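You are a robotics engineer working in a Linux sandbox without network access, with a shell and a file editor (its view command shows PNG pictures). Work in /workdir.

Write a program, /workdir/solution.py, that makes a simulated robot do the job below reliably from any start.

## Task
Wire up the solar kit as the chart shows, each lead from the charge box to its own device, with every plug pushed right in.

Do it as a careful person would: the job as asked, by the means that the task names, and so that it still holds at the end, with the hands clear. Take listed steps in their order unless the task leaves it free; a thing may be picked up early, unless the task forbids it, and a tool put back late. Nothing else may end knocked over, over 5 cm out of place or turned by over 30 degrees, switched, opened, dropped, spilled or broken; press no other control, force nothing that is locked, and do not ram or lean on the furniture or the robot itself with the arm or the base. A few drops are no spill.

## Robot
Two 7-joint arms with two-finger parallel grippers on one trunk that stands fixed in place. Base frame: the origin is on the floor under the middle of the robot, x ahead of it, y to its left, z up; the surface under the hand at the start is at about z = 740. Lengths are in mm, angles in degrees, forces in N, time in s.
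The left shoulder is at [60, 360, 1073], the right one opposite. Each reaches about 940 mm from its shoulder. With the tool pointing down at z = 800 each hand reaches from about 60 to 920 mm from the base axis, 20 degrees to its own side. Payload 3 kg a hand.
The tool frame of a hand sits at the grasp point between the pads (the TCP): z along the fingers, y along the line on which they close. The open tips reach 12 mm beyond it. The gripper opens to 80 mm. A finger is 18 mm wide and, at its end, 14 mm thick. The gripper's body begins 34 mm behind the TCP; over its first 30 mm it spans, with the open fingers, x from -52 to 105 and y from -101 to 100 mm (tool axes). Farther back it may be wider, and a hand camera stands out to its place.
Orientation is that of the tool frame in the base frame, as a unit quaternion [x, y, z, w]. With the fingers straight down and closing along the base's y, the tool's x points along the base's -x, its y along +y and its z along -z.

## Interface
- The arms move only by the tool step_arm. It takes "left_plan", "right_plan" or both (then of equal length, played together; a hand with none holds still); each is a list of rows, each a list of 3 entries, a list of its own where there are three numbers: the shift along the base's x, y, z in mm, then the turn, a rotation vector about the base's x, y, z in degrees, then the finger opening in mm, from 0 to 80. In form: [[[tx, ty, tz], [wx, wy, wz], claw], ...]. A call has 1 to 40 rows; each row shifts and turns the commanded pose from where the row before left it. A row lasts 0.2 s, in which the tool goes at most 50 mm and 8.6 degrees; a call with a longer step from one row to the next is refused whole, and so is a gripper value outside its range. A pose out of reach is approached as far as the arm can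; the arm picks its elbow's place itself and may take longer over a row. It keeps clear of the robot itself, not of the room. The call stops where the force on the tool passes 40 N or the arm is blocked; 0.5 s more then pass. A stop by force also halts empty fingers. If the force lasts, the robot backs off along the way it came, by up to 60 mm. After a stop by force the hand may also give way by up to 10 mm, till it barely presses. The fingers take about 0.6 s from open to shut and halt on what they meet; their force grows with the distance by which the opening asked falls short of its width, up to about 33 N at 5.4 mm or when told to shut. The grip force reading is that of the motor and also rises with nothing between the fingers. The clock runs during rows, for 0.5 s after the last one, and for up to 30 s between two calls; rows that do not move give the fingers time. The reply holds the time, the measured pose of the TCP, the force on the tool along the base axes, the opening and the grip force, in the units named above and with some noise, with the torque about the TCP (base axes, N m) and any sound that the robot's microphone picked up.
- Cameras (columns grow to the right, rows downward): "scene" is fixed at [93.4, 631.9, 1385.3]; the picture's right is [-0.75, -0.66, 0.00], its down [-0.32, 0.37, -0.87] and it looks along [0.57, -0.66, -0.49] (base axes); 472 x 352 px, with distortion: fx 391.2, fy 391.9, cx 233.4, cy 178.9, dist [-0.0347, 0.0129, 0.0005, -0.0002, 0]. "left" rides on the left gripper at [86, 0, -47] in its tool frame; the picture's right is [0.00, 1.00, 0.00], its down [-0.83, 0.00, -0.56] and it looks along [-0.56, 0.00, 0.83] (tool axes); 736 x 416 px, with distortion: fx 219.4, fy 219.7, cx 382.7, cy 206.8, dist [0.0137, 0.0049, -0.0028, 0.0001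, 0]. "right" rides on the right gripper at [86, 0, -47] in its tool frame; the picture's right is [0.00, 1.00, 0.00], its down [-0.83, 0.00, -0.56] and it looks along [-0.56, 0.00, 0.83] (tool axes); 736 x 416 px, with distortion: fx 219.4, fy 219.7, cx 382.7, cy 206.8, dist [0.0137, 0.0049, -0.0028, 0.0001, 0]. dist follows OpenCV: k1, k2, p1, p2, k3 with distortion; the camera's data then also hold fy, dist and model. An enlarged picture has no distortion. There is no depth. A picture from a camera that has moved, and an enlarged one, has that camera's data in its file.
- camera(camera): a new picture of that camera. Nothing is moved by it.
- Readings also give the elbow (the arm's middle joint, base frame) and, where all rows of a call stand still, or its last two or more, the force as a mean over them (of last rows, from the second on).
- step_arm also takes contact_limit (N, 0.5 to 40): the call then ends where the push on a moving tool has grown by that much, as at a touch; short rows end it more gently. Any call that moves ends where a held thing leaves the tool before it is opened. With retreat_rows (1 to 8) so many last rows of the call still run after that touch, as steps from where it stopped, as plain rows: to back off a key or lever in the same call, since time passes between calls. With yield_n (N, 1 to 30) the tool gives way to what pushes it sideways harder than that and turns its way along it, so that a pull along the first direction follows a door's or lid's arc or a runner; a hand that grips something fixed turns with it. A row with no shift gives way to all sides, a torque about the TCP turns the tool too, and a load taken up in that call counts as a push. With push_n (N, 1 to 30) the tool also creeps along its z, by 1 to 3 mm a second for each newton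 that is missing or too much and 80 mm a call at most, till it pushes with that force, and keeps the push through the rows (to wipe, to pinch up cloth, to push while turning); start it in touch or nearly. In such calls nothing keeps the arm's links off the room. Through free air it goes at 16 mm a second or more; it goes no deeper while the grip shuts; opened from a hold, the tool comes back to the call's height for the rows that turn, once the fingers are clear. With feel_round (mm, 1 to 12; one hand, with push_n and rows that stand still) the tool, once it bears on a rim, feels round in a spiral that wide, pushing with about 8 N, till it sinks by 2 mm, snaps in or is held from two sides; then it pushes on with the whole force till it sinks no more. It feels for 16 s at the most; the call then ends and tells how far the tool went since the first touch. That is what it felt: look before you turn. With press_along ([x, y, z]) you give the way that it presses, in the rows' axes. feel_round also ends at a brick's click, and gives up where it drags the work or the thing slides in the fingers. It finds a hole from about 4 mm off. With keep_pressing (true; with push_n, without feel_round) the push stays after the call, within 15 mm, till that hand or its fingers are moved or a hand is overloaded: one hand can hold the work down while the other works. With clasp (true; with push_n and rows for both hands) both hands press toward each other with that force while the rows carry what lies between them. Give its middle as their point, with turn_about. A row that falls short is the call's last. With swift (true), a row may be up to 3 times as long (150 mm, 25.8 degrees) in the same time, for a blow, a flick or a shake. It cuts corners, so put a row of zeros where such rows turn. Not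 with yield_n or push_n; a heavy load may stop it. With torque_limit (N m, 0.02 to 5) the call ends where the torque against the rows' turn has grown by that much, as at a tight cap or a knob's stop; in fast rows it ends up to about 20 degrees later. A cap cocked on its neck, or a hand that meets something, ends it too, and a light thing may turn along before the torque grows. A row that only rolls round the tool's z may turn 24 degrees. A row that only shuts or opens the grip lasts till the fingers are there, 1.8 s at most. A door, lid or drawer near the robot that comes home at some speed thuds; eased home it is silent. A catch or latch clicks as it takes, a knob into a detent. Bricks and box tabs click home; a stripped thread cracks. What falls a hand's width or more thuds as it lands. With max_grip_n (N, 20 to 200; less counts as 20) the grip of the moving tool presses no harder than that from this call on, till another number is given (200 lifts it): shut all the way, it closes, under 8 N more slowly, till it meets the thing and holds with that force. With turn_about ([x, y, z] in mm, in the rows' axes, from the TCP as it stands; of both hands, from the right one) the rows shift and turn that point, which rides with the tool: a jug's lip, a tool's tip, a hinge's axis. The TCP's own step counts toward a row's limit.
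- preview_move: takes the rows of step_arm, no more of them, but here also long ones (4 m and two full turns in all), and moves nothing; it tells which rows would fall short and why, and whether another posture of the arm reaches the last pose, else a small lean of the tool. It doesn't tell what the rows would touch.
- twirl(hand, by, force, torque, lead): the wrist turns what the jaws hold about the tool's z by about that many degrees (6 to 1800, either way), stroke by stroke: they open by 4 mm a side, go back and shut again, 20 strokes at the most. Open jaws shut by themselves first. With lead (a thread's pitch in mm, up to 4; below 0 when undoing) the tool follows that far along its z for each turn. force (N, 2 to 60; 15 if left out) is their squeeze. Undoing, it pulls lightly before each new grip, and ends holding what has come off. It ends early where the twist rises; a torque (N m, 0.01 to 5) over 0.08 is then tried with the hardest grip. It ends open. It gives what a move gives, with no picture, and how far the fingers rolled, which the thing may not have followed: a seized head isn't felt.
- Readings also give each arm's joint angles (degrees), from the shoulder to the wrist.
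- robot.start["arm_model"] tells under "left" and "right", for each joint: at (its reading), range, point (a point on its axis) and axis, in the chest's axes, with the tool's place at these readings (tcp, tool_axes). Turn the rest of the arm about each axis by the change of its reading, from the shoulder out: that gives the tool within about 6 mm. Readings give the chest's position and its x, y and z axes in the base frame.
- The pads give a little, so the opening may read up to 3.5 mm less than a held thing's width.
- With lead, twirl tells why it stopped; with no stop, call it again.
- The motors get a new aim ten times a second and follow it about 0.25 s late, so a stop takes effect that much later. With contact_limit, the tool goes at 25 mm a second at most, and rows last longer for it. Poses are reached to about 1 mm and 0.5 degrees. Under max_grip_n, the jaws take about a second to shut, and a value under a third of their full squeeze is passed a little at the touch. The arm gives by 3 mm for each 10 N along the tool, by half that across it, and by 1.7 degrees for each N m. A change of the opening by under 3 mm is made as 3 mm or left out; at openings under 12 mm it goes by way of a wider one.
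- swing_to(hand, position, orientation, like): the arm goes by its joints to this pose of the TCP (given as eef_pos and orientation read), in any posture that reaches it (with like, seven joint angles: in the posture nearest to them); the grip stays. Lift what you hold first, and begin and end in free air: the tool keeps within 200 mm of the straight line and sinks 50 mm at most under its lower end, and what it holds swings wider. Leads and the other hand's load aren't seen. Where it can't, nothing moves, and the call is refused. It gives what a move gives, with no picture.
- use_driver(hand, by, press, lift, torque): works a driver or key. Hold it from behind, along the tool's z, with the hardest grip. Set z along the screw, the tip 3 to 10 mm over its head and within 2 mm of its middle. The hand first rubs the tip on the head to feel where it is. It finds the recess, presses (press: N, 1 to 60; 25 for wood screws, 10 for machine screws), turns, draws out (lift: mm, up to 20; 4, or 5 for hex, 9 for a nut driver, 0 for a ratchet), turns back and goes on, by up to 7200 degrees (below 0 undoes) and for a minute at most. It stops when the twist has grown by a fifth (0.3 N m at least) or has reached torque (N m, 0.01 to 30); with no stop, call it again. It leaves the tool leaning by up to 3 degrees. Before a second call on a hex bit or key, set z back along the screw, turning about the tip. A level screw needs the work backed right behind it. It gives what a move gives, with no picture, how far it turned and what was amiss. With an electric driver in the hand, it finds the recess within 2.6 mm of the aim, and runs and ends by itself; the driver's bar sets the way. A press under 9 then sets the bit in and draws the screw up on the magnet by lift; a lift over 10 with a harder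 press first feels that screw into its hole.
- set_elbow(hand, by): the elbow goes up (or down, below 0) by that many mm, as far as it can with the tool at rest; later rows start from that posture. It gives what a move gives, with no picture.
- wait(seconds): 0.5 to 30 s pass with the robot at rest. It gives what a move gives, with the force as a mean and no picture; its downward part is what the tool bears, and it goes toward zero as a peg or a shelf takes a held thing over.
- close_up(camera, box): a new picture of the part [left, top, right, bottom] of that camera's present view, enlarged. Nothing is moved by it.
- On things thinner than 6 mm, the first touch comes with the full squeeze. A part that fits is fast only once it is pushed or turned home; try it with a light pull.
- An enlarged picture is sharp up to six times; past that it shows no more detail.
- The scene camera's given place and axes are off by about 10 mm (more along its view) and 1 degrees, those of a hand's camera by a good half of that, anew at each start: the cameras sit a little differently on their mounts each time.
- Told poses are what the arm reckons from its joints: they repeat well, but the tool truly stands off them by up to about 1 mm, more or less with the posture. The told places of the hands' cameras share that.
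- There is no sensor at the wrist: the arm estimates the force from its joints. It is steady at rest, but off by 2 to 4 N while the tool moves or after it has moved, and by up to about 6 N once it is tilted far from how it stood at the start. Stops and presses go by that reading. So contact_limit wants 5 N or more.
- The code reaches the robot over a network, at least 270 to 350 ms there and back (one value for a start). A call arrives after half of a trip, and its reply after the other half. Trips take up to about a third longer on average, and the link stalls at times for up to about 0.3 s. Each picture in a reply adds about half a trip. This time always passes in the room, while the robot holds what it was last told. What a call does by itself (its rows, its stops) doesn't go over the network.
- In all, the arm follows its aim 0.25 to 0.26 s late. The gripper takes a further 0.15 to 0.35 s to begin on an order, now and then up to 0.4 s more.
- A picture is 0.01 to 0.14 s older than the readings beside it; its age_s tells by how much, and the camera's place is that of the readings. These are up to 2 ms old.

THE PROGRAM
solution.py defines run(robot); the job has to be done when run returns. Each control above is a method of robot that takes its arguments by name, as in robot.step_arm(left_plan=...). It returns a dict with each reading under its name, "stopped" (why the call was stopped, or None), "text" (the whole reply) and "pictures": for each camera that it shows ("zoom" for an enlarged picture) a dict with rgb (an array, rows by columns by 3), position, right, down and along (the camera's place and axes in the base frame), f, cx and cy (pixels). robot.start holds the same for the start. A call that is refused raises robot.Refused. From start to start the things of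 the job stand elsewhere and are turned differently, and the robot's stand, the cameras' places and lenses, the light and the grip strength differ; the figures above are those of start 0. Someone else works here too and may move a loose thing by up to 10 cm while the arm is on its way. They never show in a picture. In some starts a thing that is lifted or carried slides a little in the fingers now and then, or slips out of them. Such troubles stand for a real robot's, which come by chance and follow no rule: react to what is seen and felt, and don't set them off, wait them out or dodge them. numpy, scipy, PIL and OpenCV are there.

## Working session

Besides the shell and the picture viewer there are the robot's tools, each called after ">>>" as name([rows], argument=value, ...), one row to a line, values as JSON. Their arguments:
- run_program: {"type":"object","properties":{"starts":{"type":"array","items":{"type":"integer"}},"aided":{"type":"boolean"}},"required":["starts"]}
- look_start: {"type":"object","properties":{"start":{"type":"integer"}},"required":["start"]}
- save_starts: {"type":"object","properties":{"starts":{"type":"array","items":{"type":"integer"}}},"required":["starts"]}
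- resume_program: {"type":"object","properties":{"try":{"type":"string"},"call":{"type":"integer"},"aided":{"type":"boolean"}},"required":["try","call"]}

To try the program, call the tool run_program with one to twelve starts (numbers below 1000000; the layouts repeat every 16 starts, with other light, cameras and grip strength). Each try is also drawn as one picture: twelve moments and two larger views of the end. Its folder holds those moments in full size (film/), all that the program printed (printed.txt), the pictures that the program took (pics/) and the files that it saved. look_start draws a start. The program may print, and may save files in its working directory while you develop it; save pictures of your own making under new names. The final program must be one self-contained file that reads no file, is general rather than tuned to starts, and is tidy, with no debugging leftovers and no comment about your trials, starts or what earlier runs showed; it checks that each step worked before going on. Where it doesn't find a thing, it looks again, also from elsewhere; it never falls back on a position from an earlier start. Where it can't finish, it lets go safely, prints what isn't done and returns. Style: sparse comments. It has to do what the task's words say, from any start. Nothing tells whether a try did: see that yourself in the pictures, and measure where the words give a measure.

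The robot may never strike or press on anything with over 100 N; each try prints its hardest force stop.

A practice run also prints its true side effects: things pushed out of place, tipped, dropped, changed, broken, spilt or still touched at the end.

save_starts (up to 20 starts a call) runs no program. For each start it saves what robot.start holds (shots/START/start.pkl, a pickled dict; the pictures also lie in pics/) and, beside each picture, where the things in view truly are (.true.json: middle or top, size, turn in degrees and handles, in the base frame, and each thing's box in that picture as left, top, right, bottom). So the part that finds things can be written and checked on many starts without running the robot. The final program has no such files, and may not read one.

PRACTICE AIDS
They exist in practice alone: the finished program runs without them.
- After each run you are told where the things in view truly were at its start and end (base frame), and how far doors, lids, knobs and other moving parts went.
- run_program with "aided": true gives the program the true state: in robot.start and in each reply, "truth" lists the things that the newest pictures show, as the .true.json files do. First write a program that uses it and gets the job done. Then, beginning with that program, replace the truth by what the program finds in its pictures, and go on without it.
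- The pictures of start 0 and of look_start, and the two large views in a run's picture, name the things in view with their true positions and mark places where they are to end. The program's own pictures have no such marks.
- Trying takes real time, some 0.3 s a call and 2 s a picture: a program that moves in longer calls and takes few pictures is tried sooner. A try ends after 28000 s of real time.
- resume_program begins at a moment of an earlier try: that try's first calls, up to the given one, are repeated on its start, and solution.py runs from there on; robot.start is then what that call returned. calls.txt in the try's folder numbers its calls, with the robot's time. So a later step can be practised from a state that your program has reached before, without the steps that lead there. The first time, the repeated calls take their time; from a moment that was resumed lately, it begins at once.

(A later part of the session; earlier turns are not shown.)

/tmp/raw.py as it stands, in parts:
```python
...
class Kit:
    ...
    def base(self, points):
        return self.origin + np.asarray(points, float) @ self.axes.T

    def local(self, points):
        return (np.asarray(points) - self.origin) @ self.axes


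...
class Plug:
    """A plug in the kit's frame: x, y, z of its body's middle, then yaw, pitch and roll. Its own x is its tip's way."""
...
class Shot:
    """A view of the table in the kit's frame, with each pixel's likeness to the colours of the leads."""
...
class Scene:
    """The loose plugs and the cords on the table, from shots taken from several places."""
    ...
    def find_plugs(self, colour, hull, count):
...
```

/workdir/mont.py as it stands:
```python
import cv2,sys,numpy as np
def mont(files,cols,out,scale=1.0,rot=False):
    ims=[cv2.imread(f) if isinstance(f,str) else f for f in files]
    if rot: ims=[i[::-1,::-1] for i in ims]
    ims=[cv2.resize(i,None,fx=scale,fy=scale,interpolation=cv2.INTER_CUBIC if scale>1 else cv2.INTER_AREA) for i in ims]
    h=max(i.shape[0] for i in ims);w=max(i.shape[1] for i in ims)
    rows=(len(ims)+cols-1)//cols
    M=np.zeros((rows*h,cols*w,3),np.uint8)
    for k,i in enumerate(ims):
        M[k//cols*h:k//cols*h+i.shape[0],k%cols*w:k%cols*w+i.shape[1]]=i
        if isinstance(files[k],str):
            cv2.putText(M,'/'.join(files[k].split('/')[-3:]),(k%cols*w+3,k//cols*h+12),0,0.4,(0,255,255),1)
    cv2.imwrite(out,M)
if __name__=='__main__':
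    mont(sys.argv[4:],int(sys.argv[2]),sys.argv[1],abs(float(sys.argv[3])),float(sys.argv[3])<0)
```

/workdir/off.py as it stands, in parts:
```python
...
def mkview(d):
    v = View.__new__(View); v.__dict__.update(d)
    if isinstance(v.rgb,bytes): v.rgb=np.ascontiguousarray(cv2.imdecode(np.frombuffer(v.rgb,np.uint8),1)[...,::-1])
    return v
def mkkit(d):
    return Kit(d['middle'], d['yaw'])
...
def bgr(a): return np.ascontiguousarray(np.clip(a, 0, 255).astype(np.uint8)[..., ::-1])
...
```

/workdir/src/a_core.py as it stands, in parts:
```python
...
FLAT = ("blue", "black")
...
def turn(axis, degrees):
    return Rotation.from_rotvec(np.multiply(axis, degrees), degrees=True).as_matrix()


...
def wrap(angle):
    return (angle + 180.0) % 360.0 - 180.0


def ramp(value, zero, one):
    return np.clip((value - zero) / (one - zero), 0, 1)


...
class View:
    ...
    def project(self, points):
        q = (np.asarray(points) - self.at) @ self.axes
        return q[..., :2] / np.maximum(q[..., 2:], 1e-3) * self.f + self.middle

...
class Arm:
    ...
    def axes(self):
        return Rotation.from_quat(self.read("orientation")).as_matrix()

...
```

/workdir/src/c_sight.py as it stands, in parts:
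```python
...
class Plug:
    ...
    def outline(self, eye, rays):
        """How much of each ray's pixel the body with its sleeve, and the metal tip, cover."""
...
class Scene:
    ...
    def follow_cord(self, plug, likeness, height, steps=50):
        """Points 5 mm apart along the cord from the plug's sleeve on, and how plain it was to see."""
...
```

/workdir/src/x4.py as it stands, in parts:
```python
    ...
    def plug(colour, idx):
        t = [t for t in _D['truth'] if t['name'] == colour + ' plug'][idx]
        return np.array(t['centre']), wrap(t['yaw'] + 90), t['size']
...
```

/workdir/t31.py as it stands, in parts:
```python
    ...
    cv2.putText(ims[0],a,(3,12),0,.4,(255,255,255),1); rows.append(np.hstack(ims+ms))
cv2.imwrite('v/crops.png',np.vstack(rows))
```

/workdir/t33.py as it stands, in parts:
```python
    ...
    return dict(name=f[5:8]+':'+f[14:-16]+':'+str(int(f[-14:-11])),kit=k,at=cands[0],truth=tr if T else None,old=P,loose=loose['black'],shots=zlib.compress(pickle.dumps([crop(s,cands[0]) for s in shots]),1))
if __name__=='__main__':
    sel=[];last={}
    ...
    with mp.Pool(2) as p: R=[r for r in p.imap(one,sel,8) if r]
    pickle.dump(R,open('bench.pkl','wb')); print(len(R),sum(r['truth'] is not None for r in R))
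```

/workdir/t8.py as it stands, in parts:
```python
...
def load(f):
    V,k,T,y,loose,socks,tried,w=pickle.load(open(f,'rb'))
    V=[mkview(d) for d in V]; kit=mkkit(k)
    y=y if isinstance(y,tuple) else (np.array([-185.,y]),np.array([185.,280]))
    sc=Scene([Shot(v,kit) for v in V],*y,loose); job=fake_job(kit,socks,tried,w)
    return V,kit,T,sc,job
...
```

```bash
cd /workdir && cat > t34.py <<'E'
from off import *
import multiprocessing as mp, zlib
cv2.setNumThreads(1)
B=pickle.load(open('bench.pkl','rb'))
def shots_of(b):
    kit=mkkit(b['kit']); S=[]
    for c in pickle.loads(zlib.decompress(b['shots'])):
        s=Shot.__new__(Shot); s.view=view=mkview(c['view']); s.kit=kit; s.eye=kit.local(view.at)
        v,u=np.indices(view.rgb.shape[:2],np.float32)
        s.rays=np.dstack([u-view.middle[0],v-view.middle[1],u*0+view.f])@(view.axes.T@kit.axes)
        s.masks={k:m.astype(np.float32)/255 for k,m in c['masks'].items()}; S.append(s)
    return S
def one(i):
    b=B[i]; S=shots_of(b); t0=time.process_time()
    if min(min(s.view.rgb.shape[:2]) for s in S)<20: return [],0
    sc=Scene.__new__(Scene); sc.shots=S; sc.corner=(b['at'][:2]-62).round(); sc.shape=(int((min(b['at'][0]+62,-10)-sc.corner[0])/2),62); sc.plugs=[]
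    n=sum(np.abs(np.array(p[0] if b['truth'] else p[:3])[:2]-b['at'][:2]).max()<55 for p in b['truth'] or b['old'])
    hull=sc.hull([s.masks['black'] for s in S],sc.LOW)
    return [(p.pose,p.score,p.other) for p in sc.find_plugs('black',hull,n)],time.process_time()-t0
def sheet(items,out='v/crops.png'):
    rows=[]
    for i,poses in items:
        b=B[i]; S=shots_of(b); ims=[]; kit=S[0].kit
        for s in S[:2]:
            v=s.view; q=v.project(kit.base(b['at'])); k=1.7*np.linalg.norm(kit.base(b['at'])-v.at)/v.f
            M=np.array([[-k,0,65+k*q[0]],[0,-k,60+k*q[1]]]); im=bgr(cv2.warpAffine(v.rgb,M,(130,120),flags=cv2.INTER_CUBIC)*1.4)
            for ps,col in zip(poses,((0,0,255),(0,255,0))):
              for pose in ps:
                p=Plug('black',pose); a,c=(tuple((M@[*w,1]).round().astype(int).tolist()) for w in v.project(kit.base(p.at+np.array([[-15],[25]])*p.axes[:,0])))
                cv2.line(im,a,c,col,1); cv2.circle(im,c,2,col,-1)
            ims.append(im)
        cv2.putText(ims[0],b['name'],(3,10),0,.38,(255,255,255),1); rows.append(np.hstack(ims))
    while len(rows)%5: rows.append(rows[0]*0)
    cv2.imwrite(out,np.vstack([np.hstack(rows[i:i+5]) for i in range(0,len(rows),5)]))
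def nearest(b,r): return min(r,key=lambda p:np.linalg.norm(p[0][:3]-b['at'])) if r else None
if __name__=='__main__':
    with mp.Pool(2) as p: R=p.map(one,range(len(B)),8)
    print('cpu',np.mean([r[1] for r in R])); R=[r[0] for r in R]
    pickle.dump(R,open(f'/tmp/bench_{sys.argv[1]}.pkl','wb'))
    E=[];bad=[]
    for i,(b,r) in enumerate(zip(B,R)):
        p=nearest(b,r)
        if p is None or np.linalg.norm(p[0][:3]-b['at'])>25: bad.append(b['name']+'-'); continue
        if b['truth']:
            t=min(b['truth'],key=lambda t:np.linalg.norm(t[0]-b['at'])); e=np.r_[(p[0][:3]-t[0])@turn(Z,p[0][3]),wrap(2*(p[0][3]-t[1]))/2]
            E.append(e)
            if abs(e[:2]).max()>4 or abs(e[3])>10: bad.append(b['name']+str(e.round().astype(int)).replace('  ',' '))
    E=np.array(E); print('median',np.median(E,0),'p90',np.percentile(abs(E),90,axis=0),'scores',np.percentile([nearest(b,r)[1] for b,r in zip(B,R) if r],[1,10,50]),'margin',np.percentile([nearest(b,r)[2] for b,r in zip(B,R) if r],[1,10,50])); print(len(bad),*bad)
    if len(sys.argv)>2:
        R0=pickle.load(open(f'/tmp/bench_{sys.argv[2]}.pkl','rb')); D=[]
        for i,(b,r,r0) in enumerate(zip(B,R,R0)):
            p,q=nearest(b,r),nearest(b,r0)
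            d=99 if (p is None)!=(q is None) else 0 if p is None else np.linalg.norm(p[0][:3]-q[0][:3])+abs(wrap(p[0][3]-q[0][3]))/3
            if d>5: D.append((d,i,([q[0]] if q else [],[p[0]] if p else [])))
        D.sort(key=lambda d:-d[0]); print('differ',len(D)); sheet([d[1:] for d in D[:30]])
E
time OMP_NUM_THREADS=1 python3 t34.py base
```

```text
cpu 0.1731278763763919
median [-0.1  -0.44 -0.85  0.85] p90 [2.21 2.16 2.9  4.27] scores [0.48 0.56 0.66] margin [0.02 0.12 0.25]
12 015:9:11[ 5 -4 -1 87] 015:9:12[ 5 -4 0 85] 016:55:24[ 9  4 -2 -25] 016:56:6[ 1 -1 -3 -84] 016:56:11[ 2 -1 -3 76] 016:56:12[ 3 1 -3 15] 016:56:13[ 2 0 -3 12] 016:56:14[ 2 0 -4 25] 016:56:16[ 3 0 -4 32] 016:56:23[ 2 -1 -2 -12] 016:56:29[ 2 0 -4 28] 020:111:9-
real	0m40.464s
user	1m19.478s
sys	0m0.171s
```

```bash
cd /workdir && cp src/c_sight.py old/c_sight_v6.py && cat > var.py <<'E'
import os
PAR=dict(clip=0,shine=0,edge=0,n=900,more=0,tipl=0,g0=.15,sh=.5); PAR.update(eval('dict(%s)'%os.environ.get('PAR','')))
def fit_plug(plug, shots, known=()):
    data = []
    for shot in shots:
        if not hasattr(shot,'edges'):
            L=np.log(cv2.GaussianBlur(shot.view.rgb.astype(np.float32),(0,0),0.6)+8).mean(2)
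            g=np.hypot(*np.gradient(L))
            shot.edges=cv2.GaussianBlur(ramp(g,0.02,PAR['g0']),(0,0),.7)
        window = shot.window(plug)
        rays = shot.rays[window].reshape(-1, 3)
        nearest = (plug.at - shot.eye) @ rays.T / (rays ** 2).sum(1)
        passing = (shot.eye + rays * nearest[:, None] - plug.at) @ plug.axes
        near = np.flatnonzero((abs(passing[:, 0]) < 28) & (np.hypot(passing[:, 1], passing[:, 2]) < 16))
        near = np.random.default_rng(0).permutation(near)[:PAR['n']]
        masks = {colour: mask[window].ravel()[near] for colour, mask in shot.masks.items()}
        shine = masks['white']
        own = masks.pop(plug.colour)
        foreign = np.max([ramp(m, 0.75, 1.0) if colour == "black" else m for colour, m in masks.items()], 0)
        free = 1 - np.max([p.outline(shot.eye, rays[near])[0] for p in known] + [0 * own], 0)
        data.append((shot.eye, rays[near], own * free, 1 - foreign, free, shine, shot.edges[window].ravel()[near]))

    def compare(trial):
        parts = []
        for eye, rays, own, clear, free, shine, edges in data:
            body, tip = trial.outline(eye, rays)
            parts.append([body * free, tip, own, clear, shine, edges])
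        return np.hstack(parts)

    def misfit(pose):
        trial = Plug(plug.colour, pose)
        body, tip, own, weight, shine, edges = compare(trial)
        expected = body + PAR['tipl'] * tip + PAR['sh'] * (1 - body - tip)
        sunk = max(abs(trial.axes[2]) @ (trial.half - 2.2) + 2.2 - pose[2], 0)
        rim = 4 * np.maximum(body * (1 - body), tip * (1 - tip))
        return np.r_[(pose - plug.pose) / (6, 6, 5, 30, 10, 5), 5 * sunk, (expected - np.maximum(own, PAR['clip'])) * weight,
                     PAR['shine'] * (tip - shine), PAR['edge'] * (rim - edges)]

    fit = least_squares(misfit, plug.pose, method="lm", x_scale=(1, 1, 1, 4, 4, 6), ftol=PAR.get('tol',2e-3), max_nfev=PAR.get('nf',70))
    found = Plug(plug.colour, fit.x)
    body, tip, own, weight, shine, edges = compare(found)
    inside, outside = body * weight, (1 - body + (8 if plug.colour in FLAT else 0) * tip) * weight
    found.score = inside @ own / (inside.sum() + 20) - outside @ own / (outside.sum() + 20)
    rim = 4 * np.maximum(body * (1 - body), tip * (1 - tip))
    found.sharp = rim @ edges / rim.sum(); found.shine = tip @ shine / (tip.sum() + 1)
    return found
def either_way(self, guess, known, likeness):
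    def merit(plug): return plug.score + 0.2 * self.follow_cord(plug, likeness, likeness, 10)[1] + PAR.get('ms',0)*plug.shine + PAR.get('me',0)*plug.sharp
    fits = [fit_plug(guess, self.shots, known)]
    for turned in (180, 60, 120, 240, 300):
        fits.append(fit_plug(Plug(guess.colour, [*fits[0].at, fits[0].yaw + turned, 0, 0]), self.shots, known))
        if max(p.score for p in fits) > PAR['more']: break
    fits.sort(key=merit)
    best=fits[-1]
    if PAR.get('again'): best=fit_plug(best, self.shots, known)
    best.other = merit(fits[-1]) - max(merit(p) for p in fits if abs(wrap(p.yaw-fits[-1].yaw))>30 or p is fits[0])
    return best
Scene.either_way=either_way
E
sed -i "s|^B=pickle|exec(open('var.py').read(),G) if __import__('os').environ.get('PAR') else None\nB=pickle|" t34.py
export OMP_NUM_THREADS=1; for P in "clip=.5,tipl=.4,shine=.6,ms=.3" "clip=.5,tipl=.4,shine=.6,ms=.3,edge=.6,me=.5,tol=5e-4" "clip=.5,tipl=.4,shine=.6,ms=.3,edge=.6,me=.5,tol=5e-4,more=.62,again=1"; do echo $P; PAR=$P python3 t34.py v base; done
```

```text
clip=.5,tipl=.4,shine=.6,ms=.3
cpu 0.17152682976614697
median [-0.42 -0.5  -0.97  0.47] p90 [2.14 2.56 3.23 5.  ] scores [0.45 0.51 0.65] margin [0.02 0.27 0.48]
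15 015:9:11[ 4 -3 1 78] 015:9:12[ 4 -3 2 76] 016:49:3[ -2 -2 -1 -11] 016:56:6[ 0 -2 -3 -90] 016:56:11[ 1 0 -3 83] 016:56:12[ 2 1 -3 20] 016:56:13[ 2 1 -4 19] 016:56:14[ 1 0 -3 26] 016:56:16[ 1 0 -3 34] 016:56:20[ 2 0 -3 11] 016:56:28[ 0 0 -2 12] 016:56:29[ 1 0 -3 31] 020:111:9- 025:120:65- 025:120:73-
differ 28
clip=.5,tipl=.4,shine=.6,ms=.3,edge=.6,me=.5,tol=5e-4
cpu 0.23777836089309576
median [-0.33 -0.24 -1.    0.64] p90 [1.9  2.32 3.05 4.85] scores [0.45 0.5  0.65] margin [0.04 0.32 0.55]
18 015:7:43[-4 -1 -4 1] 015:9:11[ 5 -4 0 79] 015:9:12[ 4 -4 2 78] 016:55:24- 016:56:6[ -3 -1 -4 -87] 016:56:11[ 1 0 -3 85] 016:56:12[ 1 1 -3 20] 016:56:13[ 2 1 -3 21] 016:56:14[ 1 0 -3 26] 016:56:16[ 1 1 -3 34] 016:56:20[ 1 0 -3 12] 016:56:29[ 0 0 -3 30] 016:56:30[ 0 1 -3 10] 020:104:16- 020:111:9- 025:120:73- 025:120:90- 025:127:23-
differ 33
clip=.5,tipl=.4,shine=.6,ms=.3,edge=.6,me=.5,tol=5e-4,more=.62,again=1
cpu 0.6070061046815145
median [-0.23 -0.21 -1.    0.73] p90 [1.8  2.3  2.8  5.66] scores [0.43 0.5  0.65] margin [0.02 0.11 0.53]
26 015:15:10[ 2 -1 1 56] 015:9:11[ 5 -4 0 78] 015:9:12[ 4 -3 2 77] 016:56:3[12 17 1 28] 016:56:6[-1 -2 -3 87] 016:56:11[ 2 -1 -1 -87] 016:56:12[ 1 1 -3 20] 016:56:13[ 1 -1 -1 28] 016:56:14[ 1 0 -3 26] 016:56:16[ 1 1 -3 34] 016:56:20[ 1 0 -3 13] 016:56:21[ 1 -3 0 15] 016:56:22[ 1 -2 -1 17] 016:56:29[ 1 0 -3 30] 016:56:30[ 0 1 -3 10] 018:72:4- 020:104:16- 020:111:9- 025:120:71- 025:120:72- 025:120:73- 025:120:74- 025:120:79- 025:120:80- 025:120:82- 025:120:83-
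differ 46
```

View /workdir/v/crops.png

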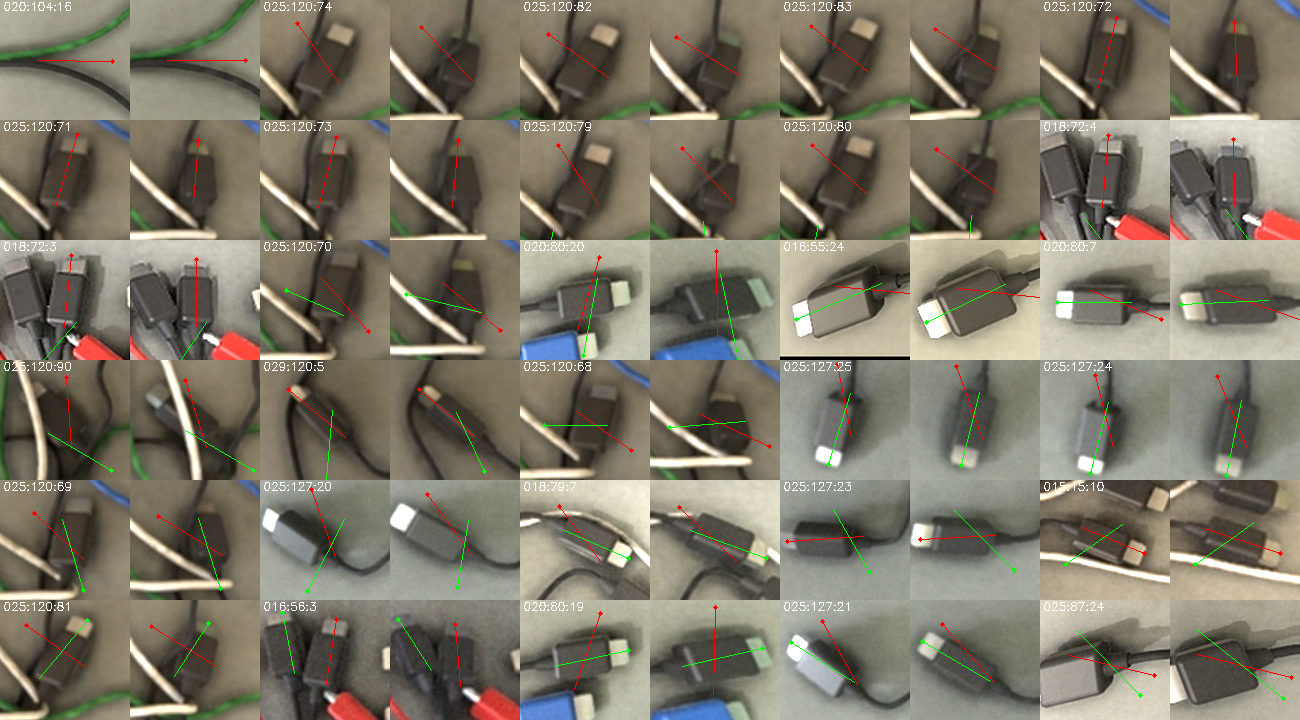

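View /workdir/v/crops.png

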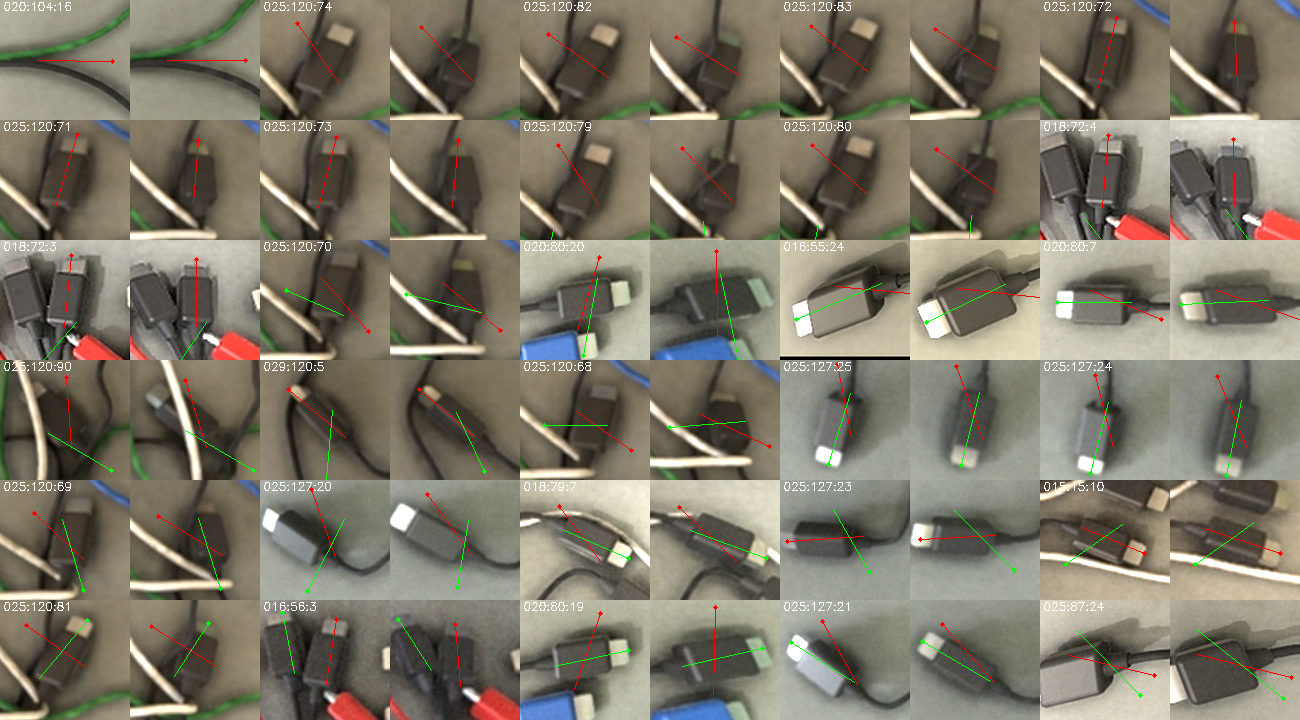

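```bash
cd /workdir && ls && wc -l src/*.py
```

```text
__pycache__
ba0.pkl
ba0.py
bench.pkl
black.pkl
brief.py
build.sh
cases.pkl
final.sh
mk11.py
mk9.sh
mkres.py
mon.txt
mont.py
off.py
old
pics
runs
seg.sh
shots
solution.py
src
start0
sub.py
t1.py
t10.py
t11.py
t12.py
t13.py
t14.py
t15.py
t16.py
t17.py
t18.py
t19.pkl
t19.py
t2.py
t20.py
t21.py
t22.py
t23.pkl
t23.py
t24.py
t25.py
t26.py
t27.py
t28.py
t29.py
t3.py
t30.py
t31.py
t32.py
t33.py
t34.py
t4.py
t5.py
t6.py
t7.py
t8.py
t9.py
v
var.py
  241 src/a_core.py
  153 src/b_kit.py
  228 src/c_sight.py
  195 src/d_plan.py
  235 src/e_hands.py
  276 src/f_job.py
   15 src/m1.py
   20 src/r1.py
   45 src/x1.py
   30 src/x10.py
   59 src/x11.py
    9 src/x12.py
   50 src/x2.py
   20 src/x3.py
   54 src/x4.py
    9 src/x5.py
   32 src/x6.py
   29 src/x7.py
   20 src/x8.py
   18 src/x9.py
   46 src/z_dbg.py
 1784 total
```

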